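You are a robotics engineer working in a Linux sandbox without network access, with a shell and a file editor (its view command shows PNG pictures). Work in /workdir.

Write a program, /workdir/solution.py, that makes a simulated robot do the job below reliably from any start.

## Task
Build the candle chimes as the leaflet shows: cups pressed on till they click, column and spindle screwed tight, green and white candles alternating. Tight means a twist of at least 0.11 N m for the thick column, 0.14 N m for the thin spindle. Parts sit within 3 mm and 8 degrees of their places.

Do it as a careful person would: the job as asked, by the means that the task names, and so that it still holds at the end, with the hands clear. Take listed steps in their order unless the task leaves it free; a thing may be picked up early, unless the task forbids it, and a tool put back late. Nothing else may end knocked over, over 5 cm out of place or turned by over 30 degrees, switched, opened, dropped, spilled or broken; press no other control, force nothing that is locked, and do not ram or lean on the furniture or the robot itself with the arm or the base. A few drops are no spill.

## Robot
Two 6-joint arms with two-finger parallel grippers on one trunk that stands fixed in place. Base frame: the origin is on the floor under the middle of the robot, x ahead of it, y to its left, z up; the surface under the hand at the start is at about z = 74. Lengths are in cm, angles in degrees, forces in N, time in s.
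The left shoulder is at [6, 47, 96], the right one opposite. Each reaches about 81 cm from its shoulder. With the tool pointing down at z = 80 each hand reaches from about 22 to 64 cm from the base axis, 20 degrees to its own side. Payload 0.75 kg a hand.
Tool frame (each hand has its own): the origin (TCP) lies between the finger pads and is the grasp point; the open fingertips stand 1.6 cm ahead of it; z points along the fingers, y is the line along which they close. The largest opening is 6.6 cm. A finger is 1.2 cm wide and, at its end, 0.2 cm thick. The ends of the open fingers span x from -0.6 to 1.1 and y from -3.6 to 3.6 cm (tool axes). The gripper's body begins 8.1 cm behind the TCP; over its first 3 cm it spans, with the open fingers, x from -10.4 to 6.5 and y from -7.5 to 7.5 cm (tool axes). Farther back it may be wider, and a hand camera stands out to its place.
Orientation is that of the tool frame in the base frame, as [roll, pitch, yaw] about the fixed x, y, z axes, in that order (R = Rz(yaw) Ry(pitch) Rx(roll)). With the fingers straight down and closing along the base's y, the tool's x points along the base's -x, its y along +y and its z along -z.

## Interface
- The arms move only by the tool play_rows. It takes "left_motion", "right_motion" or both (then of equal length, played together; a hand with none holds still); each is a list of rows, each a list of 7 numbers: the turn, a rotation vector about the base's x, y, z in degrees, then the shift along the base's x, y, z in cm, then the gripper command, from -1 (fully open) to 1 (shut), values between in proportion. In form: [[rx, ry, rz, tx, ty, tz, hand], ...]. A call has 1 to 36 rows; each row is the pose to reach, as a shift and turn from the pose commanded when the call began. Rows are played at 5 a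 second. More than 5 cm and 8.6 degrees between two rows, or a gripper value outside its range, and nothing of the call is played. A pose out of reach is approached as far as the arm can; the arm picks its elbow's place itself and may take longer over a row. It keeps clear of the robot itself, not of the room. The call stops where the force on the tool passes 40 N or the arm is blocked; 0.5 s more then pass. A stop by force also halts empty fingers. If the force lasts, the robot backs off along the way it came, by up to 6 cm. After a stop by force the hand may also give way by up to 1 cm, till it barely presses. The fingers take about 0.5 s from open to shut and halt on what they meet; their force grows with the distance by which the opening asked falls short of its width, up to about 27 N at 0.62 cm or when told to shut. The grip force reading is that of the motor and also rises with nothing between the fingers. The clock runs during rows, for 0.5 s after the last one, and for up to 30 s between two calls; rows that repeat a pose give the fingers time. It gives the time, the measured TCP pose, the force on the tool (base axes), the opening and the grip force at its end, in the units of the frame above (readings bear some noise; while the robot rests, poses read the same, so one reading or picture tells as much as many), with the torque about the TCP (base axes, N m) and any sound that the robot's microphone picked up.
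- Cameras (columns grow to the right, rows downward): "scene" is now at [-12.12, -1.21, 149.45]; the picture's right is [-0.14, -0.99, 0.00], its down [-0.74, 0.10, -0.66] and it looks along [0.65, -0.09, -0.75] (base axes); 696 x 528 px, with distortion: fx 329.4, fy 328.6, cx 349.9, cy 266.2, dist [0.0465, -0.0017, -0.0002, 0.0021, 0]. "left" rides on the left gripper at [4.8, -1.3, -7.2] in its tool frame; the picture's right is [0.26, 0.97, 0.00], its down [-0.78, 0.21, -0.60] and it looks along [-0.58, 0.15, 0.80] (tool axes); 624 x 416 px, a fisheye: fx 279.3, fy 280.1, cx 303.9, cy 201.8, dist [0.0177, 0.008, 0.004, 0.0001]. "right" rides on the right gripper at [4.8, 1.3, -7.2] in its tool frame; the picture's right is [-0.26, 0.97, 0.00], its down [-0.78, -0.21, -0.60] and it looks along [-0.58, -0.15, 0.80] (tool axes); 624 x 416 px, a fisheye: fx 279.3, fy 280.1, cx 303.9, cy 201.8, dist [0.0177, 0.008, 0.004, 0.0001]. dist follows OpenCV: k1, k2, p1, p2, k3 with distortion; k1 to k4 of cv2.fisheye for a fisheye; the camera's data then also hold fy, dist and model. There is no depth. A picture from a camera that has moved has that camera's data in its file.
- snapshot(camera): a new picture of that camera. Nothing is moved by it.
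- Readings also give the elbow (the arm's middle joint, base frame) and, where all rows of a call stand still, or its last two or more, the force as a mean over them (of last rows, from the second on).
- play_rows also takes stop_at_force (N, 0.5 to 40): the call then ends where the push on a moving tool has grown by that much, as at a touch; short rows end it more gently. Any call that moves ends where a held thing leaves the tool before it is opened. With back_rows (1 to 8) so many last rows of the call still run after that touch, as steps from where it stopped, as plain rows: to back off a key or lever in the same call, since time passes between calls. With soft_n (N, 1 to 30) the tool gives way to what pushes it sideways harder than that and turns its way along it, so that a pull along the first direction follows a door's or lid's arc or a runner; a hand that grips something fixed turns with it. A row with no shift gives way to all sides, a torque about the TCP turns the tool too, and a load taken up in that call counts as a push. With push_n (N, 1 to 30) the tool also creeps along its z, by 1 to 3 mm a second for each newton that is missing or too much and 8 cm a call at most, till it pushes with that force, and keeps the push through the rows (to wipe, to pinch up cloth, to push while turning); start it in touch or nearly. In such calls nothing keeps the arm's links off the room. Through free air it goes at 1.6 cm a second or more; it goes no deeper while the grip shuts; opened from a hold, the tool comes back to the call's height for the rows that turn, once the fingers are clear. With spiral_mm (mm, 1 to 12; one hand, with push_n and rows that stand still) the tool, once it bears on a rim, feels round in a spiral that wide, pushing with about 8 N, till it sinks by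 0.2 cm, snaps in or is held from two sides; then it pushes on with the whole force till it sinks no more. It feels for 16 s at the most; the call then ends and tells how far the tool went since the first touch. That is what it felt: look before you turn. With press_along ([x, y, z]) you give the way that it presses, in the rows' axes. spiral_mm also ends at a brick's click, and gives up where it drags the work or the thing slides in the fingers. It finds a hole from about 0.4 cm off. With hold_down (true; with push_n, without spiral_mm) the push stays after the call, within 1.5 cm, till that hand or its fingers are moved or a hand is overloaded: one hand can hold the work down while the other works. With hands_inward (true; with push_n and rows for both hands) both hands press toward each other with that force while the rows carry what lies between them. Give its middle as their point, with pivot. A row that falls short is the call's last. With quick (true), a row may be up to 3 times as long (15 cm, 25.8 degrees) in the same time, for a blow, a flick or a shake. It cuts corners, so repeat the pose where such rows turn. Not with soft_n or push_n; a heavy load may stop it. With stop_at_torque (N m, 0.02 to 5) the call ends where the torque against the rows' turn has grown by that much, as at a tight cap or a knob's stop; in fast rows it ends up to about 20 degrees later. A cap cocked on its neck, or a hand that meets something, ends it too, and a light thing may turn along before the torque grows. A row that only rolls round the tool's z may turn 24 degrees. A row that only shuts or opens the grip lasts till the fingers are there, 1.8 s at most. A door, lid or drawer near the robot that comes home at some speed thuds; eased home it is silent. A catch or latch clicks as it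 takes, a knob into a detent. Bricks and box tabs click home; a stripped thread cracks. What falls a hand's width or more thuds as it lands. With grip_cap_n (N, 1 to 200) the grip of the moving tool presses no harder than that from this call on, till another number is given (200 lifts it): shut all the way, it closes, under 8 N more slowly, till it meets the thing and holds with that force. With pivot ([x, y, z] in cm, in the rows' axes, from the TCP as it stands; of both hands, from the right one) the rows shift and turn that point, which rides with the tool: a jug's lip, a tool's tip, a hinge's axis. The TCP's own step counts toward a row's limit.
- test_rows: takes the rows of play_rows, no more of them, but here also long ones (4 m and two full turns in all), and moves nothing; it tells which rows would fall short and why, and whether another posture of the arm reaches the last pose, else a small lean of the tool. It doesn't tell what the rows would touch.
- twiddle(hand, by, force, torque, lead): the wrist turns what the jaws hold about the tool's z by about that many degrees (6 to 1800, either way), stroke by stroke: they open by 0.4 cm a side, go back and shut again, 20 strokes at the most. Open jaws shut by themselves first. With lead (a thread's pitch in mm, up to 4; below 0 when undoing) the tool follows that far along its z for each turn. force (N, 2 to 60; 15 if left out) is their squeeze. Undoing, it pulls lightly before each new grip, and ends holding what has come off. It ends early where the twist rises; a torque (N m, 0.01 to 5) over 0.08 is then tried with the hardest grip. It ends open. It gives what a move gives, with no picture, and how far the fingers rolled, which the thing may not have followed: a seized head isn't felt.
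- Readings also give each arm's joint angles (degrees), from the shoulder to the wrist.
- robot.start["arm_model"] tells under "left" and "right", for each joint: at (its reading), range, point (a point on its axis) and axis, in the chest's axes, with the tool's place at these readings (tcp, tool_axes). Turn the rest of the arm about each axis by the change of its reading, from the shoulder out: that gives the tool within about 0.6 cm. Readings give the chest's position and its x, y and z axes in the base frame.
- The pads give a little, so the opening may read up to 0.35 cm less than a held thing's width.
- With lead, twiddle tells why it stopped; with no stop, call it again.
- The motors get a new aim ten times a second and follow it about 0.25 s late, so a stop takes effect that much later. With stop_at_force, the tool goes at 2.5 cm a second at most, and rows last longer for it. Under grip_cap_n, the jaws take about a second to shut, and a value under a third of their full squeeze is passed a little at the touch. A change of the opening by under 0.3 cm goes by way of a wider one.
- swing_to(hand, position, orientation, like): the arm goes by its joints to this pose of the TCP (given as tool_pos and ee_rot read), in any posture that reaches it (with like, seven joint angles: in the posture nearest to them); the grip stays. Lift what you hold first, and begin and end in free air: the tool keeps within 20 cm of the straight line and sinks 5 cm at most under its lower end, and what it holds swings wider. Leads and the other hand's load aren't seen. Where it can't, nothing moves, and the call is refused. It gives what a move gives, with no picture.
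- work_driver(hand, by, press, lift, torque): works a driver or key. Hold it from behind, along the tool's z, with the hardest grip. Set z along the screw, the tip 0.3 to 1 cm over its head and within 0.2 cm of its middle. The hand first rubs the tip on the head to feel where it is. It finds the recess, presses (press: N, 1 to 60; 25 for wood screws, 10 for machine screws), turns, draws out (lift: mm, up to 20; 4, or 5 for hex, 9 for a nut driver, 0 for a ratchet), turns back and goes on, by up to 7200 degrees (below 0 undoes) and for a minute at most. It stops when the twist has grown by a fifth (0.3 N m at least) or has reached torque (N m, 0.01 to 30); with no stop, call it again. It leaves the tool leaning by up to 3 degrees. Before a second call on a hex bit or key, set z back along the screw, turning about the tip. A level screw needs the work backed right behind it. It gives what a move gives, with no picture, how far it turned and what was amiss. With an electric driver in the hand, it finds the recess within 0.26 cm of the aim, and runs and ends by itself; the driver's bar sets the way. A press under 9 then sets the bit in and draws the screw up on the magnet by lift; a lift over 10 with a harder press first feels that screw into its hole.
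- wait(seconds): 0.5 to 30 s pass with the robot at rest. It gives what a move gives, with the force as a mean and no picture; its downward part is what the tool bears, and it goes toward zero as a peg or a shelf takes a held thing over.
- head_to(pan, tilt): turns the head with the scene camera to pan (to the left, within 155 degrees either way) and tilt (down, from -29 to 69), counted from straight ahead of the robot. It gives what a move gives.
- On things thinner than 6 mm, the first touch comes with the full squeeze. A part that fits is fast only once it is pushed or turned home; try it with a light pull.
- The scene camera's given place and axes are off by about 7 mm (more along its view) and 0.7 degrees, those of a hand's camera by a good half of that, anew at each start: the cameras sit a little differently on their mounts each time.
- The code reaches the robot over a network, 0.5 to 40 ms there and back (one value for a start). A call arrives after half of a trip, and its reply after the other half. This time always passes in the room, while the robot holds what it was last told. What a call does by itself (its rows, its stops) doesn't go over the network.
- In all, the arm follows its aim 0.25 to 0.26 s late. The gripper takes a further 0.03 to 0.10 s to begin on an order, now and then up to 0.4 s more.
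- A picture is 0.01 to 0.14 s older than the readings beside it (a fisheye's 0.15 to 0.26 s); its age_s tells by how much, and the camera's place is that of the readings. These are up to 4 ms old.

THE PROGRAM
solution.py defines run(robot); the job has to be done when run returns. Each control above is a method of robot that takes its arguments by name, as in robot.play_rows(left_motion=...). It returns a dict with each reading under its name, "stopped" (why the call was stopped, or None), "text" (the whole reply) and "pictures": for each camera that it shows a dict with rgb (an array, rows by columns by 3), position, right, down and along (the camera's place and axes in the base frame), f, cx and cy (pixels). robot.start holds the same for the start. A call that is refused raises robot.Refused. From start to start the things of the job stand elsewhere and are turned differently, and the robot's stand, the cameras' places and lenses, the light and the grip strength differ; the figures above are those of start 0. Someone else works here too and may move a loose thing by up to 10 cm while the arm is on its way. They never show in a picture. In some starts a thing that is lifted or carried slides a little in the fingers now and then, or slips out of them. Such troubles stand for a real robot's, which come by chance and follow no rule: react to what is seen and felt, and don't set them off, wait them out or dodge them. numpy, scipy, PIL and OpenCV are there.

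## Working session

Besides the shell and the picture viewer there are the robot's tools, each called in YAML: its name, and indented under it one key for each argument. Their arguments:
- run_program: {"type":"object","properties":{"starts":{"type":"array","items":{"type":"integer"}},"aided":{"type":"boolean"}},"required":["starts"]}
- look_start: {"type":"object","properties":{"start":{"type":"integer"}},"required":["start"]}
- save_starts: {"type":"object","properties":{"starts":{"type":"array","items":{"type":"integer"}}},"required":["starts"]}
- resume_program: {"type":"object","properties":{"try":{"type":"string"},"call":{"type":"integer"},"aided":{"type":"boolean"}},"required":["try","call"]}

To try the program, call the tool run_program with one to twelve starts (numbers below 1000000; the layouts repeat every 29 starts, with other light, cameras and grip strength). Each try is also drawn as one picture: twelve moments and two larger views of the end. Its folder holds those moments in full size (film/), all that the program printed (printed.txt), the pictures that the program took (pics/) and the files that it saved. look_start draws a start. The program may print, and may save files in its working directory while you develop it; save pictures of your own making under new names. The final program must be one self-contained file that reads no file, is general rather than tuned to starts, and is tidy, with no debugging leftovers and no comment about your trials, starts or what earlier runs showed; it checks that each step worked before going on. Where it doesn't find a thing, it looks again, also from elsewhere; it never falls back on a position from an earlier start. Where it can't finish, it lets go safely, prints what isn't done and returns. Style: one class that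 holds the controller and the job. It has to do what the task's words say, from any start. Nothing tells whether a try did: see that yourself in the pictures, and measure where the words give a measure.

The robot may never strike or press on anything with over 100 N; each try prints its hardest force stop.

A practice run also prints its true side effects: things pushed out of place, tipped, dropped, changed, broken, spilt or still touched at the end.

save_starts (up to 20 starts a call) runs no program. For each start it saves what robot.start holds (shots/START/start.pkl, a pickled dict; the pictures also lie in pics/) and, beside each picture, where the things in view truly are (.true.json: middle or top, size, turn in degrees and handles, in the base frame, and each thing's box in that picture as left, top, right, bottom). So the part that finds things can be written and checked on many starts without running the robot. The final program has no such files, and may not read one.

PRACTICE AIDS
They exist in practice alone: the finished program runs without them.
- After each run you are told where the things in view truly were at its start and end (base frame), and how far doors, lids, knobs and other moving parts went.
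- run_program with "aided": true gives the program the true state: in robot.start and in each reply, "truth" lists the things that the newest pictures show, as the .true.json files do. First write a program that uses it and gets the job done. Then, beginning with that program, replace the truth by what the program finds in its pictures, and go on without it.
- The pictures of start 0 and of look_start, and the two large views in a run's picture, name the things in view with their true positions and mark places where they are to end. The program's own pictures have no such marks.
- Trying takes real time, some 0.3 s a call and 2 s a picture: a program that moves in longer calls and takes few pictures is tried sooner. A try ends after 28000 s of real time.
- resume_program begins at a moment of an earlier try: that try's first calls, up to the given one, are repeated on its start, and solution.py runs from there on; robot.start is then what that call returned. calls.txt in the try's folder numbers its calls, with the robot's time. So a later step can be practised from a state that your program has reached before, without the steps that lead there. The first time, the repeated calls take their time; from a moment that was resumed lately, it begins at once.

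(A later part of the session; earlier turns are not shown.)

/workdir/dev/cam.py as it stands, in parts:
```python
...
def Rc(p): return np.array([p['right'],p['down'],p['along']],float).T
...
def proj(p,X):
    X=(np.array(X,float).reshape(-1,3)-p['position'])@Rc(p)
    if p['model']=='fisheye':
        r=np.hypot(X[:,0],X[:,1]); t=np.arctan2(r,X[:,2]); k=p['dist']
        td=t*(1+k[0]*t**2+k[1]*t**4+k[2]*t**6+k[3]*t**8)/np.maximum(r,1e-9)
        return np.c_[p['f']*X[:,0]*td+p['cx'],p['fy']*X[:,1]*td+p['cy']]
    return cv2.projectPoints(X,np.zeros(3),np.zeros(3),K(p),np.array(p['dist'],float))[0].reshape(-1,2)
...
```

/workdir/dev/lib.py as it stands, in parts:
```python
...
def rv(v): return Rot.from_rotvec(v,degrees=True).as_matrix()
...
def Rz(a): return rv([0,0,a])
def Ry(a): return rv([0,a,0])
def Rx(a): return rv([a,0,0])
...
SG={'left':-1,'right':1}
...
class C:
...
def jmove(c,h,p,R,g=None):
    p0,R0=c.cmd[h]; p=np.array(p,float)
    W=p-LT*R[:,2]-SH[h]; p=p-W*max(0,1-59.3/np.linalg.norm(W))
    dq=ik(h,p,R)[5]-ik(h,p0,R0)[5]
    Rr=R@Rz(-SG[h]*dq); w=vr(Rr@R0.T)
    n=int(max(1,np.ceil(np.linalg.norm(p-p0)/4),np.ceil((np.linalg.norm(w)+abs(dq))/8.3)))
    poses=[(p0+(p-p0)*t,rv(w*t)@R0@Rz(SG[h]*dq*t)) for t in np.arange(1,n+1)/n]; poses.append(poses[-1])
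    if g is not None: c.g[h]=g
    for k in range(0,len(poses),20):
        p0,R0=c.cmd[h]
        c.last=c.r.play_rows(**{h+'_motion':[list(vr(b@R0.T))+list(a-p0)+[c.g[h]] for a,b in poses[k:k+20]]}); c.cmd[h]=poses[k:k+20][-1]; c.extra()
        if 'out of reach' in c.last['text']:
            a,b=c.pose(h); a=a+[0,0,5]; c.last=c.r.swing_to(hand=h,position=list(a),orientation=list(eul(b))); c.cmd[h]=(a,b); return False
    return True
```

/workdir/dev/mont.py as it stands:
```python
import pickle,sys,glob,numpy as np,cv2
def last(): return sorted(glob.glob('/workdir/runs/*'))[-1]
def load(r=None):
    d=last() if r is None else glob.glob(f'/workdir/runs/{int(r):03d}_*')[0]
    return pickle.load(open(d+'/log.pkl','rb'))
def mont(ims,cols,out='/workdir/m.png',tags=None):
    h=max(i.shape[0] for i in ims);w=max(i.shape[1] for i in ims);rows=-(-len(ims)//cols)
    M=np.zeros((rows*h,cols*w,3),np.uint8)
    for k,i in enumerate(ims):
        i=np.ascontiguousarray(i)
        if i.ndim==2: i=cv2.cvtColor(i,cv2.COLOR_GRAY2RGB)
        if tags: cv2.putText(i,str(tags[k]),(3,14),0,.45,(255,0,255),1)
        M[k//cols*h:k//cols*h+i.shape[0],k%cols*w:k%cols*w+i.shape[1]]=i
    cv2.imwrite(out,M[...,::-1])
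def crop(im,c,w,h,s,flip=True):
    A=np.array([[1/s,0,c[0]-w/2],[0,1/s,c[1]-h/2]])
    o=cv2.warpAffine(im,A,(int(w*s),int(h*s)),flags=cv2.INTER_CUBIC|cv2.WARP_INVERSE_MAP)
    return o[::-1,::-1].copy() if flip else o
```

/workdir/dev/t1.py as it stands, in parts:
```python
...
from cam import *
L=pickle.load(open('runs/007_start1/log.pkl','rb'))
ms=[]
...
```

```bash
cd /workdir; cat > dev/track.py <<'EOF'
import numpy as np, cv2, pickle, json, glob
from lib import *
from cam import proj, Rc, rays, onz
def unit(v): return v/np.maximum(np.linalg.norm(v,axis=-1,keepdims=True),1e-9)
COUNTS=None
def loft(V,step=.22,solid=True):
    V=np.array(V,float); n=V.shape[1]; W=np.roll(V,-1,1)
    F=unit(np.cross(W[1:]-V[:-1],V[1:]-W[:-1]))
    A=np.r_[V[1:-1].reshape(-1,3),V[:-1].reshape(-1,3)];B=np.r_[W[1:-1].reshape(-1,3),V[1:].reshape(-1,3)]
    N1=np.r_[F[:-1].reshape(-1,3),F.reshape(-1,3)];N2=np.r_[F[1:].reshape(-1,3),np.roll(F,1,1).reshape(-1,3)]
    cnt=np.maximum(1,np.round(np.linalg.norm(B-A,axis=1)/step)).astype(int)
    if COUNTS is not None: cnt=COUNTS(cnt)
    i=np.repeat(np.arange(len(A)),cnt); f=(np.arange(len(i))-(np.cumsum(cnt)-cnt)[i]+.5)/cnt[i]
    hulls=[]; C=V.mean(1); ax=unit(np.cross(V-C[:,None],W-C[:,None]).sum((0,1))); j=np.arange(16)*n//16
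    for k in range(len(V)-1):
        if solid and (C[k+1]-C[k])@ax>.01:
            hulls.append(np.r_[np.c_[F[k,j],(F[k,j]*V[k,j]).sum(1)-.03-.025*(n>4)*((F[k,j]*(V[k,j]-C[k])).sum(1))],[[*ax,ax@C[k+1]-.005],[*-ax,-ax@C[k]-.005]]])
    return dict(P=A[i]+(B-A)[i]*f[:,None],T=((B-A)/cnt[:,None])[i],N1=N1[i],N2=N2[i],hulls=np.array(hulls).reshape(-1,18,4))
def lathe(prof,at=(0,0,0),R=np.eye(3),n=32,**k):
    a=np.arange(n)*2*np.pi/n
    return loft([np.c_[r*np.cos(a),r*np.sin(a),z+0*a]@R.T+at for r,z in prof],**k)
def boxes(secs,at=(0,0,0),R=np.eye(3),**k):
    V=[np.array([[a,c,z],[b,c,z],[b,d,z],[a,d,z]]) for z,a,b,c,d in secs]
    return loft(np.array([V[0]*0+V[0].mean(0)]+V+[V[0]*0+V[-1].mean(0)])@R.T+at,**k)
def join(*S):
    s={k:np.concatenate([x[k] for x in S]) for k in S[0]}
    s['crease']=(s['N1']*s['N2']).sum(1)<.8
    s['mid']=(s['P'].max(0)+s['P'].min(0))/2; s['rad']=np.linalg.norm(s['P']-s['mid'],axis=1).max()
    return s
def cyl(r,z0,z1): return [(0,z0),(r,z0),(r,z1),(0,z1)]
def hidden(X,C,bodies):
    hid=np.zeros(len(X),bool)
    for s,R,t in bodies:
        x=(X-t)@R;c=(C-t)@R;d=c-x
        u=np.clip(((s['mid']-x)*d).sum(1)/(d*d).sum(1),0,1)
        m=np.flatnonzero(~hid&(np.linalg.norm(x+u[:,None]*d-s['mid'],axis=1)<s['rad']))
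        if not len(m) or not len(s['hulls']): continue
        H=s['hulls'].astype(np.float32); a=(x[m].astype(np.float32)@H[...,:3].reshape(-1,3).T).reshape(len(m),-1,18)-H[...,3]; b=H[...,:3]@c.astype(np.float32)-H[...,3]
        with np.errstate(all='ignore'): q=a/(a-b)
        ent=np.where(a>0,np.where(b>0,9,q),0).max(2); ex=np.where((b>0)&(a<=0),q,1).min(2)
        hid[m]=(ent<ex).any(1)
    return hid
def contour(cam,body,occ):
    s,R,t=body; v=(cam['position']-t)@R-s['P']; f1=(s['N1']*v).sum(1)>0; f2=(s['N2']*v).sum(1)>0
    i=np.flatnonzero((f1!=f2)|(s['crease']&f1)); X=s['P'][i]@R.T+t
    u=proj(cam,X); h,w=cam['rgb'].shape[:2]
    ok=(u[:,0]>3)&(u[:,0]<w-4)&(u[:,1]>3)&(u[:,1]<h-4)&((X-cam['position'])@cam['along']>0)
    if cam['model']=='fisheye': ok&=np.hypot(u[:,0]-cam['cx'],u[:,1]-cam['cy'])<315
    i,X,u=i[ok],X[ok],u[ok]
    ok=~hidden(X,cam['position'],occ); i,X,u=i[ok],X[ok],u[ok]
    if not len(i): return i,X,u,u,np.zeros(0)
    tg=(proj(cam,X+.1*s['T'][i]@R.T)-u)*10; n=unit(tg)[:,::-1]*[1,-1]
    out=proj(cam,X+.02*(s['N1'][i]+s['N2'][i])@R.T)-u; n*=np.where((out*n).sum(1)<0,-1,1)[:,None]
    return i,X,u,n,np.minimum(np.linalg.norm(tg,axis=1),8)/5*np.where(f1[i]!=f2[i],1,.5)
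def feats(rgb):
    f=rgb.astype(np.float32); Y=f@np.float32([.3,.59,.11])
    F=np.dstack([Y,.8*((f[...,0]+f[...,1])/2-f[...,2]),.8*(f[...,0]-f[...,1])])
    F=cv2.GaussianBlur(F,(0,0),.6)
    return np.dstack([cv2.Sobel(F,-1,1,0)/8,cv2.Sobel(F,-1,0,1)/8])
def samp(G,uv):
    uv=uv.astype(np.float32); return np.concatenate([cv2.remap(G[...,k:k+3],uv,None,cv2.INTER_LINEAR) for k in (0,3)],-1)
def edges(G,u,n,sig):
    K=int(np.ceil(2.5*sig))+1; k=np.arange(-K,K+1)
    g=samp(G,u[:,None]+n[:,None]*k[None,:,None])
    gn=np.linalg.norm(g[...,:3]*n[:,None,:1]+g[...,3:]*n[:,None,1:],axis=2); gt=np.linalg.norm(g[...,:3]*n[:,None,1:]-g[...,3:]*n[:,None,:1],axis=2)
    a,b,c=gn[:,:-2],gn[:,1:-1],gn[:,2:]; off=k[1:-1]+np.clip(.5*(a-c)/np.minimum(a-2*b+c,-1e-6),-.5,.5)
    e=np.maximum(b-gt[:,1:-1],0); q=e*e/(e*e+36)*(b>=a)*(b>c)
    j=np.argmax(q*(1+.15*np.log1p(e))*np.exp(-.5*(off/sig)**2),1); r=np.arange(len(u))
    return off[r,j],q[r,j]
def shift_scores(G,u,n,w,rad,step=2):
    k=np.arange(-rad,rad+1,step); S=np.stack(np.meshgrid(k,k),-1).reshape(-1,2)
    g=samp(G,u[:,None]+S[None]); gn=np.linalg.norm(g[...,:3]*n[:,None,:1]+g[...,3:]*n[:,None,1:],axis=2); gt=np.linalg.norm(g[...,:3]*n[:,None,1:]-g[...,3:]*n[:,None,:1],axis=2)
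    return S,w@((gn*gn-gt*gt)/(gn*gn+gt*gt+16))/w.sum()
def moved(cam,d,about):
    R=rv(d[:3]); c=dict(cam); c['position']=R@(cam['position']-about)+about+d[3:6]
    for k in ('right','down','along'): c[k]=R@cam[k]
    return c
def draw(im,u,c=(255,0,255),o=(0,0),s=1):
    for p in ((u-o)*s).round().astype(int):
        if 0<=p[0]<im.shape[1] and 0<=p[1]<im.shape[0]: cv2.circle(im,tuple(map(int,p)),1 if s>2 else 0,c,-1)
EOF
cat > dev/shapes.py <<'EOF'
from track import *
import os
PAR=dict(
 foot=[8,.3,7.6,.45,1.7,.9,1.3,1.5,.26,2.2,5.2,.27,1.5,0.],
 cup=[.95,.7,1.45,1.05,1.15,1.05,2.55,1.1,2.8,.8],
 bell=[1.7,1.45,1.4,.9,2.0,.3,2.2,2.5,.18,2.7],
 column=[1.15,.9,.6,1.6,.95,2.5,1.05,3.4,.95,4.5,.55,5.7,.95,5.9,6.2,.25,7.6],
 spindle=[1.1,1.7,.4,2.5,6.0,.8,6.3,.2,8.4,8.6],
 candle=[.6,5.5,.2,6.2],
 striker=[.16,5.85,.55,6.15,.6,.62,7.35,8.45,.2],
 fan=[.8,3.4,.25,7.,.6,.4,1.4,.38,1.0,.13,30,1.0,4.9,1.5,5.7,.7],
 bar=[5.4,.9,.4,4.6,.25,1.8,.35],
 finger=[1.5,.15,1.1,0,.15, -3.85,-.9,2.1,.65,2.4, -4.6,2.6,-5.4,2.8,-6.1,-1.3,2.25,.77,2.55])
if os.path.exists('/workdir/dev/par.json'): PAR.update(json.load(open('/workdir/dev/par.json')))
def make(name,p=None):
    p=PAR[name.rstrip('+-')] if p is None else p
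    if name=='foot': return join(lathe([(0,0),(p[0],0),(p[0],p[1]),(p[2],p[3]),(p[4],p[5])],n=96,step=.5),lathe([(p[4]+.1,p[5]),(p[4],p[5]),(p[6],p[7]),(p[8],p[7]),(p[8],p[9]),(0,p[9])]),*[lathe([(p[11],.75),(p[11],p[12]),(0,p[12])],Rz(p[13]+45+90*k)@[p[10],0,0],n=16) for k in range(4)])
    if name=='cup': return join(lathe([(0,0),(p[0],0),(p[0],p[1]),(p[2],p[3]),(p[2],p[4]),(p[5],p[4]),(p[5],p[6]),(p[7],p[6]+.1),(p[7],p[8]),(p[9],p[8]),(.62,2.6)]))
    if name=='bell': return join(lathe([(0,0),(p[0],0),(p[1],p[2]),(p[3],p[4]),(p[5],p[6]),(p[5],p[7]),(p[8],p[9]),(0,p[9])]))
    if name=='column': return join(lathe([(0,0),(p[0],0),(p[0],p[1]),p[2:4],p[4:6],p[6:8],p[8:10],p[10:12],p[12:14],(p[12],p[14]),(p[15],p[14]),p[15:17],(0,p[16])]))
    if name=='spindle': return join(lathe([(0,0),(p[0],0),p[0:2],p[2:4],(p[2],p[4]),(p[5],p[4]),p[5:7],(p[7],p[6]),p[7:9],(0,p[9])]))
    if name=='candle': return join(lathe([(0,0),(p[0],0),p[0:2],p[2:4],(0,p[3])]))
    if name=='striker': return join(lathe([(0,0),(p[0],0),p[0:2],(p[2],p[1]),p[2:4],(p[0],p[3]),(p[0],7.6)],n=16),*[lathe(cyl(p[4],-p[8],p[8]),(x,0,z),Rx(90),n=16) for x,z in ((-p[5],p[6]),(p[5],p[6]),(0,p[7]))])
    if name=='fan': return join(lathe([(0,0),(p[0],0),p[0:2],(p[2],p[1]),(p[2],3)]),*[lathe([(0,p[5]),p[4:6],(p[4],p[6]),(p[7],p[6]),(.2,p[6]-.2)],(s*p[3],0,0),n=16) for s in (-1,1)],lathe(cyl(p[9],-6.5,6.5),(0,0,p[8]),Ry(90),n=16,step=.4),
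        *[boxes([(.7,-.03,.03,-.25,.25),(p[12],-.03,.03,-p[13],p[13]),(p[14],-.03,.03,-p[15],p[15])],(0,0,p[11]),Rz(22.5+45*k)@Rx(p[10])@Ry(90),step=.4) for k in range(8)])
    if name=='bar': return join(boxes([(0,-p[0],p[0],-p[1],p[1]),(p[2],-p[0],p[0],-p[1],p[1])]),*[lathe([(.5,p[2]),(p[4],p[2]),p[4:6],(0,p[5])],(s*p[3],0,0),n=16) for s in (-1,1)],lathe([(.6,p[2]),(p[6],p[2]),(p[6],0)],n=16))
    if name[:6]=='finger':
        secs=[(-8,p[15],p[16],p[17],p[18]),p[14:19],(p[12],-1.2,p[13],.74,p[18]),(p[10],-1.05,p[11],.7,p[18]),p[5:10],p[0:5]]
        return join(boxes([(z,a,b,c,d) if name[-1]=='+' else (z,a,b,-d,-c) for z,a,b,c,d in secs]))
    if name=='rack': return join(boxes([(0,-9.5,9.5,-1.6,1.6),(2.1,-9.5,9.5,-1.6,1.6)]))
    if name=='block': return join(boxes([(0,-5,5,-2,2),(3.6,-5,5,-2,2)]))
KIND={'chimes foot':'foot','candle cup':'cup','bell':'bell','thick column':'column','thin spindle':'spindle','green chime candle':'candle','white chime candle':'candle','clover striker':'striker','fan wheel':'fan','bell bar':'bar'}
def grown(s,d):
    s=dict(s); s['hulls']=s['hulls']+[0,0,0,d]; s['rad']+=2*d; return s
def things(start):
    T=json.load(open(f'/workdir/shots/{start}/pics/000_scene.true.json'))['things']
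    out=[(KIND[t['name']],Rz(t['yaw']),np.array([*t['centre'][:2],t['foot_top_z'][0]])) for t in T if t['name'] in KIND and t['tilt']<3]
    if start in (1,6): out.append(('spindle',np.eye(3),np.array([38.6,15.3,74] if start==1 else [63.5,-25.3,74])))
    for k,n in (('candle','rack'),('striker','block')):
        m=[o for o in out if o[0]==k]; out.append((n,m[0][1],np.r_[np.mean([o[2][:2] for o in m],0),74]))
    return out
MOUNT={h:(np.array([4.81,s*1.27,-7.22]),Rot.from_matrix(np.array([[-s*.256,.9666,0],[-.7757,-s*.2055,-.5967],[-.5768,-s*.1528,.8025]]).T).as_matrix()) for h,s in SG.items()}
def tool_of(cam,h): R=Rc(cam)@MOUNT[h][1].T; return cam['position']-R@MOUNT[h][0],R
def pics(run,h):
    out=[]
    for f in sorted(glob.glob(f'/workdir/runs/{run}/pics/*_{h}.json'))[1:]:
        c={k:np.array(v) if isinstance(v,list) else v for k,v in json.load(open(f)).items()}; c['rgb']=cv2.imread(f[:-4]+'png')[...,::-1].copy(); out.append(c)
    return out
EOF
cat > dev/t2.py <<'EOF'
import sys; sys.path.insert(0,'dev')
from shapes import *
from mont import *
S={n:make(n) for n in list(PAR)[:-1]+['finger+','finger-','rack','block']}
def fingers(cam,h,o=6.59):
    p,R=tool_of(cam,h); return [(grown(S['finger'+'+-'[k]],.3),R,p+R@[0,s*o/2,0]) for k,s in enumerate((1,-1))]
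def allc(cam,h,W):
    occ=[(S[n],R,t) for n,R,t in W]+fingers(cam,h)
    cs=[contour(cam,(S[n],R,t),occ) for n,R,t in W if n not in ('rack','block')]
    return [np.concatenate([c[k] for c in cs]) for k in range(1,5)]
def refine(cam,h,W,G,sigs):
    for it,sig in enumerate(sigs):
        if it%3==0: X,u,n,w=allc(cam,h,W)
        u=proj(cam,X); r,q=edges(G,u,n,sig); tcp=tool_of(cam,h)[0]
        J=np.array([((proj(moved(cam,e*.01,tcp),X)-u)*n).sum(1)*100 for e in np.eye(6)]).T; d=np.zeros(6)
        for k in range(4):
            ww=w*q/(1+((r-J@d)/(.5*sig))**2); d=np.linalg.solve(J.T@(J*ww[:,None])+np.diag([1,1,1,10,10,10])*sig**2,J.T@(ww*r))
        cam=moved(cam,d,tcp)
    return cam,(w*q*(abs(r)<1.2)).sum()/w.sum(),J.T@(J*ww[:,None])
if __name__=='__main__':
    D=[]
    for run,st,h,skip in [('005_start0',0,'right',0),('006_start1',1,'left',6),('006_start6',6,'left',6),('007_start1',1,'right',6),('007_start6',6,'right',6),('004_start0',0,'right',0),('004_start0',0,'left',0)]:
        W=things(st)
        for k,c0 in enumerate(pics(run,h)[skip:]):
            G=feats(c0['rgb']); Gb=feats(cv2.GaussianBlur(c0['rgb'],(0,0),1.8)); tcp=tool_of(c0,h)[0]
            X,u,n,w=allc(c0,h,W); 
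            if len(X)<30: continue
            sub=np.random.choice(len(X),200,p=w/w.sum()); best=[]
            for roll in (-5,-2.5,0,2.5,5):
                c=moved(c0,np.r_[roll*c0['along'],0,0,0],c0['position']); Sh,sc=shift_scores(Gb,proj(c,X[sub]),n[sub],np.ones(200),39,3); s=Sh[sc.argmax()]
                best.append((sc.max(),moved(c,np.r_[np.degrees(s[1]*c['right']-s[0]*c['down'])/280,0,0,0],c['position'])))
            best.sort(key=lambda b:-b[0])
            c,sc,H=max((refine(b[1],h,W,G,[8,8,6,6,4,4,3,2,2,1.5,1.5]) for b in best[:3]),key=lambda r:r[1])
            D.append(dict(run=run,st=st,h=h,k=k+skip,c0=c0,c=c,sc=sc,H=H))
        print(run,np.array([d['sc'] for d in D if d['run']==run and d['h']==h]))
    pickle.dump(D,open('dev/D.pkl','wb'))
EOF
export OMP_NUM_THREADS=1; time python3 dev/t2.py
cat > dev/t3.py <<'EOF'
import sys; sys.path.insert(0,'dev')
from t2 import *
D=pickle.load(open('dev/D.pkl','rb')); ims=[];tags=[]
for arg in sys.argv[1:]:
    name,cnt=arg.split(':'); cand=[]
    for d in D:
        W=things(d['st']); cam=d['c']
        for n,R,t in W:
            if n==name and np.linalg.norm(t-cam['position'])<26:
                c=contour(cam,(S[n],R,t),[(S[a],b,e) for a,b,e in W]+fingers(cam,d['h']))
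                if len(c[0]): cand.append((c[4].sum(),c[2],d))
    cand.sort(key=lambda c:-c[0])
    for _,u,d in cand[:int(cnt)]:
        m=(u.max(0)+u.min(0))/2; w=np.ptp(u,axis=0).max()*1.15+6; s=380/w
        im=crop(d['c']['rgb'],m,w,w,s,False); draw(im,u,(0,0,255),m-w/2,max(s,0)); ims.append(im[::-1,::-1]); tags.append(f"{d['run']} {d['k']} {d['sc']:.2f}")
mont(ims,5,tags=tags)
EOF
python3 dev/t3.py foot:2 cup:2 bell:1 column:1 spindle:2 candle:1 striker:2 fan:2 bar:2
```

```text
Traceback (most recent call last):
  File "/workdir/dev/t2.py", line 4, in <module>
    S={n:make(n) for n in list(PAR)[:-1]+['finger+','finger-','rack','block']}
         ~~~~^^^
  File "/workdir/dev/shapes.py", line 16, in make
    p=PAR[name.rstrip('+-')] if p is None else p
      ~~~^^^^^^^^^^^^^^^^^^^
KeyError: 'rack'

real	0m0.431s
user	0m0.296s
sys	0m0.072s
Traceback (most recent call last):
  File "/workdir/dev/t3.py", line 2, in <module>
    from t2 import *
  File "/workdir/dev/t2.py", line 4, in <module>
    S={n:make(n) for n in list(PAR)[:-1]+['finger+','finger-','rack','block']}
         ~~~~^^^
  File "/workdir/dev/shapes.py", line 16, in make
    p=PAR[name.rstrip('+-')] if p is None else p
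      ~~~^^^^^^^^^^^^^^^^^^^
KeyError: 'rack'
```

View /workdir/m.png

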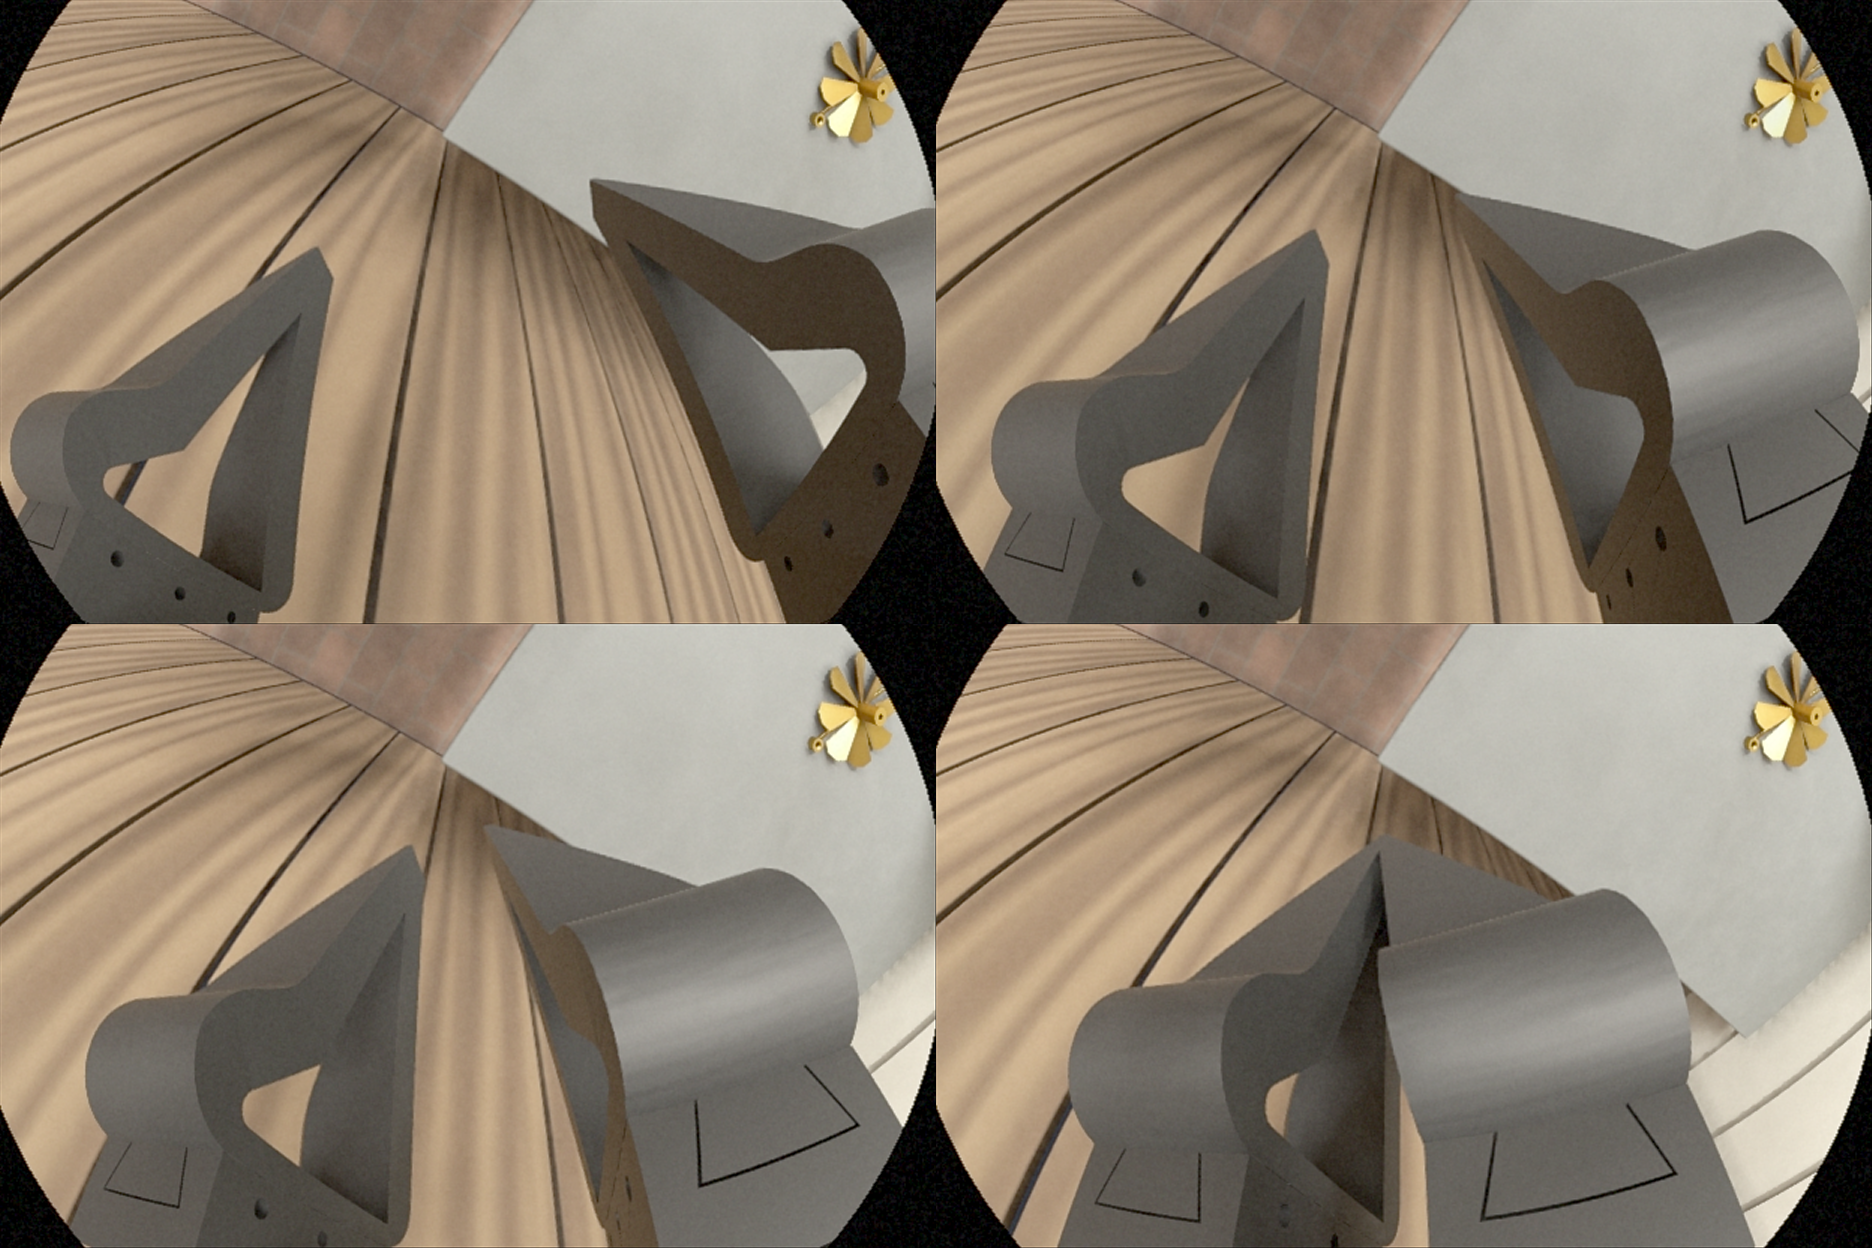

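```bash
cd /workdir; sed -i "s/p=PAR\[name.rstrip('+-')\]/p=PAR.get(name.rstrip('+-'))/" dev/shapes.py; export OMP_NUM_THREADS=1; rm m.png; time python3 dev/t2.py && python3 dev/t3.py foot:2 cup:2 bell:1 column:1 spindle:2 candle:1 striker:2 fan:2 bar:2
```

```text
005_start0 [0.54 0.67 0.52 0.56 0.53 0.65 0.63 0.61 0.59 0.6  0.61 0.56 0.56 0.62 0.64 0.6  0.67 0.63 0.68 0.68 0.53 0.63 0.55 0.61 0.6  0.56 0.58 0.61 0.61 0.57 0.72 0.71 0.67 0.65 0.58 0.68 0.67 0.56 0.52
 0.61]
006_start1 [0.59 0.44 0.57 0.65 0.63 0.5  0.57 0.71 0.62 0.48 0.63 0.67 0.59 0.51 0.48 0.48 0.58 0.54 0.5  0.46 0.46 0.44 0.48 0.43 0.48]
006_start6 [0.68 0.63 0.51 0.49 0.52 0.61 0.54 0.58 0.64 0.54 0.44 0.4  0.52 0.7  0.59 0.51 0.66 0.53 0.6  0.57]
007_start1 [0.71 0.71 0.65 0.5  0.6  0.62 0.56 0.62 0.46 0.5  0.51 0.53 0.53 0.52 0.52 0.5  0.64 0.51 0.53 0.67 0.56 0.7  0.71 0.65 0.69 0.69 0.72 0.64]
007_start6 [0.72 0.69 0.68 0.54 0.49 0.5  0.53 0.63 0.59 0.5  0.61 0.55 0.44 0.51 0.5  0.54 0.58 0.51 0.5  0.48 0.46 0.5  0.62 0.51 0.71 0.72 0.64 0.68 0.77 0.71 0.72 0.76 0.76]
004_start0 [0.62 0.37 0.35 0.4  0.46 0.53 0.52]
004_start0 [0.52 0.59]
real	1m42.765s
user	1m43.303s
sys	0m1.115s
```

View /workdir/m.png

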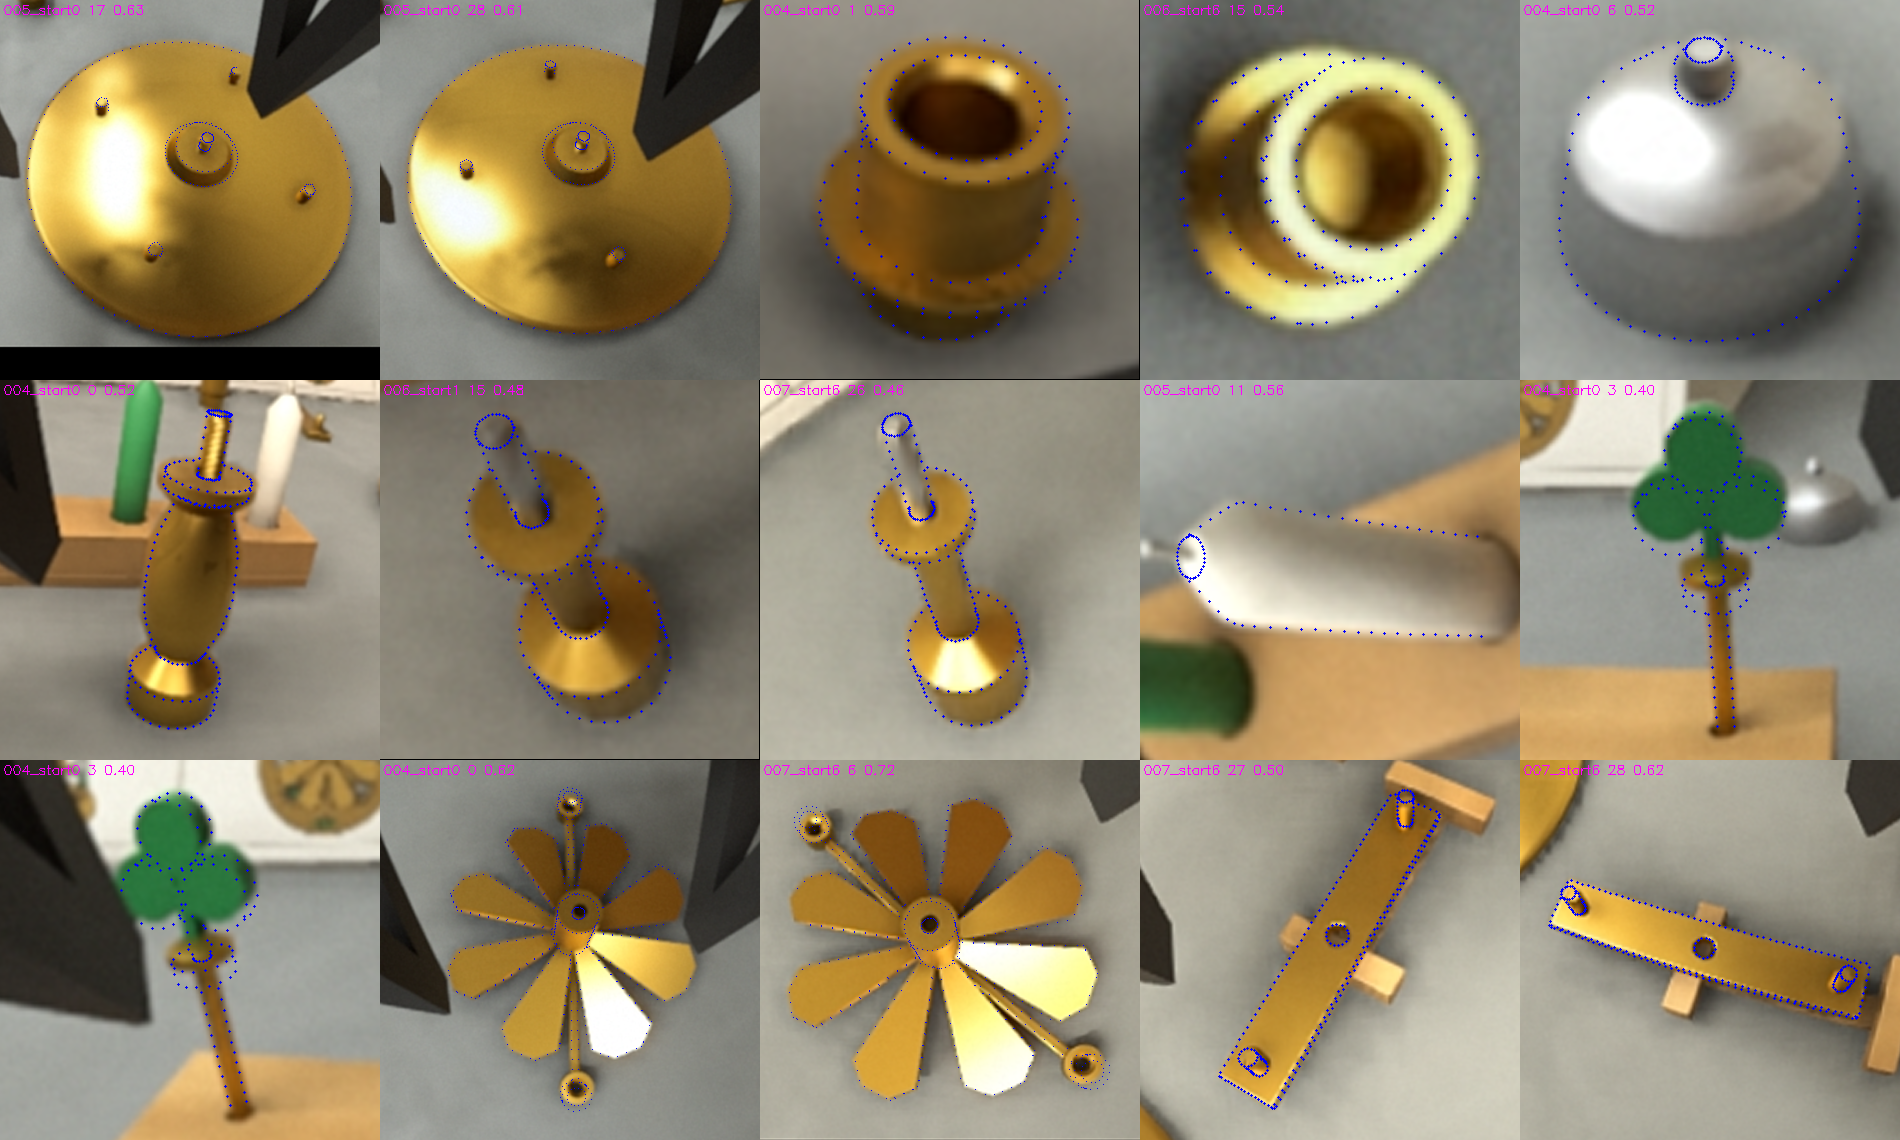

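```bash
cd /workdir; export OMP_NUM_THREADS=1; python3 - <<'EOF'
s=open('dev/track.py').read().replace(".sum(1)<.8\n",".sum(1)<.89\n"); open('dev/track.py','w').write(s)
s=open('dev/shapes.py').read()
s=s.replace("p[15:17],(0,p[16])]","(p[15],p[16]-.15),(.12,p[16]),(0,p[16])]").replace("[.16,5.85,.55,6.15,.6,.62,7.35,8.45,.2]","[.16,6.25,.55,6.5,.6,.62,7.6,8.5,.2]").replace("7.,.6,.4,1.4,.38","7.,.6,.2,1.0,.38").replace("[8,.3,7.6,.45,1.7,.9,1.3,1.5,.26,2.2,5.2,.27,1.5,0.]","[8,.3,7.6,.45,1.6,.9,1.2,1.45,.26,2.2,5.2,.25,1.35,0.]")
s=s.replace(" finger=[1.5"," rack=[9.5,1.6,2.1],block=[5,2,3.6],\n finger=[1.5").replace("[(0,-9.5,9.5,-1.6,1.6),(2.1,-9.5,9.5,-1.6,1.6)]","[(z,-p[0],p[0],-p[1],p[1]) for z in (0,p[2])],step=.5").replace("[(0,-5,5,-2,2),(3.6,-5,5,-2,2)]","[(z,-p[0],p[0],-p[1],p[1]) for z in (0,p[2])],step=.5").replace("(p[11],.75)","(p[11],.62)")
open('dev/shapes.py','w').write(s)
EOF
cat > dev/ba.py <<'EOF'
import sys; sys.path.insert(0,'dev')
import track
from t2 import *
D=pickle.load(open('dev/D.pkl','rb')); names=[n for n in PAR if n!='finger']
W={st:things(st) for st in (0,1,6)}; W0={st:things(st) for st in W}
idx={};N=0
def add(k,n):
    global N; idx[k]=np.arange(N,N+n); N+=n
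for n in names: add(n,len(PAR[n]))
for st in W:
    for i in range(len(W[st])): add((st,i),6)
    for h in SG: add((st,h),4)
for i in range(len(D)): add(i,6)
def intr(c,e): return dict(c,f=c['f']+e[0],fy=c['fy']+e[0],cx=c['cx']+e[1],cy=c['cy']+e[2],dist=c['dist']+[e[3]/300,0,0,0])
for sig in [4,3,3,2,2,1.5,1.5,1.2,1.2]:
    dP={}
    for n in names:
        rec=[]; track.COUNTS=lambda c:(rec.append(c),c)[1]; S[n]=make(n); dP[n]=[]
        for e in np.eye(len(PAR[n])):
            it=iter(rec); track.COUNTS=lambda c:next(it); dP[n].append((make(n,list(np.array(PAR[n])+e*.001))['P']-S[n]['P'])*1000)
        dP[n]=np.array(dP[n]); track.COUNTS=None
    H=np.zeros((N,N));b=np.zeros(N);tot=[]
    for di,d in enumerate(D):
        cam=d['c'];G=feats(cam['rgb']);occ=[(S[n],R,t) for n,R,t in W[d['st']]]+fingers(cam,d['h']);tcp=tool_of(cam,d['h'])[0];sw=sq=0
        for oi,(nm,R,t) in enumerate(W[d['st']]):
            i,X,u,n,w=contour(cam,(S[nm],R,t),occ)
            if not len(i): continue
            r,q=edges(G,u,n,sig);ww=w*q/(1+(r/(.6*sig))**2);sw+=w.sum();sq+=(w*q*(abs(r)<1.2)).sum()
            g=np.array([((proj(cam,X+e*.001)-u)*n).sum(1)*1000 for e in np.eye(3)]).T
            far=np.linalg.norm(t-cam['position'])>22 and nm not in('foot','rack')
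            J=np.c_[np.einsum('pnk,nk->np',dP[nm][:,i],g@R)*(not far),np.radians(np.cross(X-t,g)),g,-np.radians(np.cross(X-tcp,g)),-g,np.array([((proj(intr(cam,e),X)-u)*n).sum(1) for e in np.eye(4)]).T]
            k=np.r_[idx[nm],idx[d['st'],oi],idx[di],idx[d['st'],d['h']]];H[np.ix_(k,k)]+=J.T@(J*ww[:,None]);b[k]+=J.T@(ww*r)
        d['sc']=sq/sw;k=idx[di];d['H']=H[np.ix_(k,k)].copy();H[k,k]+=1
    for n in names: k=idx[n];H[k,k]+=np.where(np.array(PAR[n])>15,1,100)
    H[0,0]+=1e9;H[13,13]+=1e9
    for st in W:
        for h in SG: k=idx[st,h];H[k,k]+=1
        for i,((n,R,t),(_,R0,t0)) in enumerate(zip(W[st],W0[st])):
            k=idx[st,i];p=1/np.array([2,2,3,.1,.1,.02] if n in('striker',) else [.01,.01,.3,.03,.03,.001 if n!='bar' else .03])**2*3;H[k,k]+=p;b[k]-=p*np.r_[vr(R@R0.T),t-t0]
    x=np.linalg.solve(H,b)*1.3
    for n in names: PAR[n]=list(np.array(PAR[n])+x[idx[n]])
    for st in W: W[st]=[(n,rv(x[idx[st,i]][:3])@R,t+x[idx[st,i]][3:]) for i,(n,R,t) in enumerate(W[st])]
    for di,d in enumerate(D): d['c']=intr(moved(d['c'],x[idx[di]],tool_of(d['c'],d['h'])[0]),x[idx[d['st'],d['h']]])
    print(sig,np.mean([d['sc'] for d in D]),flush=True)
for n in names: print(n,np.array(PAR[n]))
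print({(d['st'],d['h']):np.round([d['c']['f'],d['c']['cx'],d['c']['cy'],d['c']['dist'][0]*100],1).tolist() for d in D})
json.dump(PAR,open('dev/par.json','w'));pickle.dump(D,open('dev/D.pkl','wb'));pickle.dump(W,open('dev/W.pkl','wb'))
EOF
time python3 dev/ba.py
```

```text
4 0.5307393678852884
3 0.6001252125239174
3 0.6385616502593575
2 0.6582870037539184
2 0.6505280375751864
1.5 0.6751851939950335
1.5 0.6731041942214662
1.2 0.6738871057035711
1.2 0.6697538417728648
foot [ 8.    0.1   8.02  0.41  1.61  0.65  1.21  1.21  0.26  2.06  5.24  0.24  1.39 -0.  ]
cup [0.93 0.65 1.45 1.2  1.17 1.07 2.57 1.08 2.71 0.79]
bell [1.71 1.39 1.53 0.61 2.5  0.3  2.17 2.32 0.19 2.6 ]
column [1.14 1.05 0.66 1.69 1.07 2.48 1.05 3.42 1.04 4.58 0.6  5.68 1.09 5.89 6.19 0.29 7.64]
spindle [1.09 1.89 0.35 2.47 6.3  0.8  6.28 0.25 8.27 8.61]
candle [0.6  5.53 0.1  6.32]
striker [0.18 6.07 0.59 6.2  0.61 0.62 7.39 8.28 0.26]
fan [ 0.89  3.2   0.27  7.07  0.54 -0.22  0.7   0.53  0.37  0.17 21.7   0.55  5.18  1.41  5.91  0.6 ]
bar [5.39 0.89 0.16 4.5  0.27 1.49 0.37]
rack [9.11 1.6  1.83]
block [4.94 2.01 3.34]
{(0, 'right'): [278.3, 303.9, 200.8, 1.9], (1, 'left'): [279.6, 302.6, 200.9, 1.8], (6, 'left'): [279.8, 301.9, 200.8, 1.6], (1, 'right'): [279.1, 303.0, 201.6, 1.8], (6, 'right'): [279.2, 303.3, 201.6, 1.8], (0, 'left'): [280.3, 303.8, 203.4, 2.0]}
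real	1m37.117s
user	1m36.684s
sys	0m0.364s
```

```bash
cd /workdir; export OMP_NUM_THREADS=1; cat > dev/t4.py <<'EOF'
import sys; sys.path.insert(0,'dev')
from shapes import *
from scipy.optimize import least_squares
D=pickle.load(open('dev/D.pkl','rb'))
for run in ['005_start0','006_start1','006_start6','007_start1','007_start6']:
    E=[d for d in D if d['run']==run]; h=E[0]['h']
    Q=np.array([ik(h,*tool_of(d['c0'],h)) for d in E]); T=[tool_of(d['c'],h) for d in E]
    def res(x):
        o=[]
        for q,(p,R) in zip(Q,T):
            a,B=fk(h,q+x[:6]); a=a+B@x[6:9]; B=B@rv(x[9:12]); o.append(np.r_[p-a,vr(R@B.T)*.2])
        return np.r_[np.ravel(o),x[6:9]*.3,x[9:12]*.3]
    r=least_squares(res,np.zeros(12),loss='soft_l1',f_scale=.2); e=r.fun[:-6].reshape(-1,6)*[1,1,1,5,5,5]
    print(run,r.x,e.std(0))
    if run in('007_start6','005_start0'):
        for q,(p,R),ee in list(zip(Q,T,e))[:33 if run[2]=='7' else 16]:
            a,B=fk(h,q); Z=Rz(-SG[h]*q[0]); print(q.round().astype(int),Z@(p-a),Z@vr(R@B.T))
EOF
python3 dev/t4.py
```

```text
005_start0 [ 1.68 -0.92  1.61 -1.73 -4.24 -0.15 -0.11  0.24  0.29 -0.14 -0.01 -0.  ] [0.05 0.18 0.06 0.14 0.15 0.15]
[ 46  31  92   3  52 -30] [ 0.6   1.15 -0.15] [-1.53 -3.55  2.67]
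[ 45  34  78   7  69 -90] [ 0.35  0.85 -0.34] [-1.56 -3.43  2.19]
[ 42  33  93   4  56 -72] [ 0.33  0.95 -0.31] [-1.34 -3.34  2.8 ]
[53 43 65  1 73 76] [ 1.03  0.85 -0.25] [-1.55 -3.67  2.39]
[ 59  54  39  -1  89 113] [ 1.01  0.86 -0.22] [-1.8  -3.86  2.29]
[56 43 61 -2 76 37] [ 1.04  1.12 -0.25] [-1.55 -3.72  2.35]
[ 47  33  79   0  71 -38] [ 0.57  1.08 -0.29] [-1.5  -3.54  2.43]
[57 37 63  2 82 52] [ 0.99  0.97 -0.29] [-1.58 -3.98  2.12]
[53 33 88  0 64 -7] [ 0.8   1.15 -0.32] [-1.2  -3.4   2.76]
[ 42  37  81   6  63 -88] [ 0.27  0.82 -0.48] [-1.4  -3.74  2.48]
[ 48  35  90  -3  60 -56] [ 0.5   1.13 -0.29] [-0.92 -3.2   3.19]
[55 48 58  7 76 82] [ 1.01  0.89 -0.36] [-1.65 -3.75  1.96]
[54 30 87  2 69 29] [ 1.02  1.02 -0.38] [-1.35 -3.64  2.54]
[ 52  30  88  -3  69 -27] [ 0.71  1.17 -0.38] [-1.17 -3.52  2.79]
[ 52  34  69   0  78 -20] [ 0.7   1.12 -0.23] [-1.44 -3.47  2.19]
[57 34 68  0 79 28] [ 0.99  1.03 -0.27] [-1.55 -3.83  2.23]
006_start1 [-1.07 -0.1  -0.42  2.7   1.54 -3.07  0.22 -0.61 -0.17  0.21  0.06 -0.  ] [0.08 0.07 0.17 0.15 0.31 0.24]
006_start6 [-1.18  0.51 -0.78  1.86  1.98 -2.34 -0.81  0.12  0.46 -0.31 -0.    0.  ] [0.14 0.25 0.3  0.33 0.17 0.3 ]
007_start1 [ 0.5  -0.12  0.13 -1.3  -0.06 -4.27 -0.25 -0.07  0.29  0.1  -0.2  -0.  ] [0.05 0.04 0.07 0.11 0.16 0.06]
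007_start6 [-2.12  0.03 -0.17  4.46  0.99 -1.19 -0.29 -0.63  0.81 -0.07 -0.21  0.  ] [0.14 0.21 0.1  0.39 0.19 0.1 ]
[-10  23  96   0  63  -3] [ 0.37 -0.36 -0.81] [ 4.89  0.79 -3.04]
[-9 23 95  0 67 14] [ 0.14 -0.39 -0.83] [ 4.91  0.68 -2.93]
[-12  20  98   0  64 -48] [ 0.77 -0.06 -0.85] [ 5.36  1.1  -2.93]
[ 22  -1 135   0  48  10] [ 0.08 -0.58 -0.87] [ 3.29  0.44 -4.22]
[ 16  -7 134   0  49 -50] [ 0.55 -0.18 -0.84] [ 3.9   0.53 -3.71]
[ 17  -3 133   0  45 -44] [ 0.53 -0.38 -0.84] [ 3.65  0.46 -4.01]
[13 34 71  0 74 -3] [ 0.19 -0.78 -0.69] [ 4.71  0.47 -2.07]
[  8  48  51   0  86 -80] [ 0.58 -0.02 -0.57] [ 5.04  0.96 -1.61]
[ 12  42  63   0  72 -26] [ 0.4  -0.68 -0.66] [ 4.75  0.07 -2.23]
[19 23 93  0 61 -1] [ 0.13 -0.81 -0.73] [ 4.09  0.39 -2.92]
[ 17  29  80   0  75 -34] [ 0.38 -0.51 -0.71] [ 4.54  0.44 -2.35]
[19 29 79  0 72 77] [-0.57 -0.6  -0.59] [ 4.44  0.76 -2.25]
[ 31   8 120   0  49  47] [-0.52 -0.87 -0.95] [ 3.13  0.3  -3.6 ]
[ 29   6 119   0  51  44] [-0.47 -0.81 -0.88] [ 3.3   0.19 -3.42]
[ 29  13 111   0  56  67] [-0.7  -0.65 -0.75] [ 3.55  0.5  -3.35]
[27 29 80  0 67 87] [-0.72 -0.6  -0.74] [ 4.15  0.61 -2.42]
[ 24  22  94   0  61 -31] [ 0.32 -0.7  -0.7 ] [ 4.13  0.4  -2.83]
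[26 30 80  0 72 80] [-0.74 -0.62 -0.66] [ 4.18  0.7  -2.51]
[22 48 46  0 83 16] [-0.01 -1.02 -0.6 ] [ 4.59  0.64 -1.18]
[ 20  53  37   0  88 -28] [ 0.58 -0.84 -1.04] [ 5.11  0.81 -0.55]
[23 53 44  0 84 46] [-0.35 -0.98 -0.49] [ 4.55  0.54 -1.31]
[42 24 95  0 61 71] [-0.89 -0.82 -0.74] [ 3.48  0.73 -3.06]
[ 38  24  93   0  63 -15] [-0.04 -0.87 -0.76] [ 3.66  0.42 -3.  ]
[ 40  19 102   0  61  25] [-0.47 -0.96 -0.73] [ 3.6   0.59 -3.18]
[53 43 62  0 72 36] [-0.62 -1.21 -0.71] [ 3.91  0.99 -2.14]
[ 50  43  60   0  78 -48] [ 0.11 -0.87 -0.77] [ 4.4   0.75 -1.8 ]
[54 45 58  0 78 79] [-0.96 -0.87 -0.74] [ 3.75  0.96 -1.95]
[ 49  45  58   0  82 -54] [ 0.11 -0.78 -0.78] [ 4.48  0.71 -1.84]
[ 48  52  41   0  91 -87] [ 0.13 -0.48 -0.67] [ 4.61  0.72 -1.07]
[ 48  39  69   0  70 -45] [ 0.17 -0.94 -0.72] [ 4.22  0.69 -2.22]
[48 57 37  0 69 64] [-0.55 -1.29 -0.88] [ 3.57  0.92 -1.33]
[47 55 39  0 70 15] [-0.12 -1.45 -0.74] [ 3.96  0.84 -1.21]
[46 55 40  0 66 25] [-0.12 -1.53 -0.76] [ 3.9   0.81 -1.34]
```

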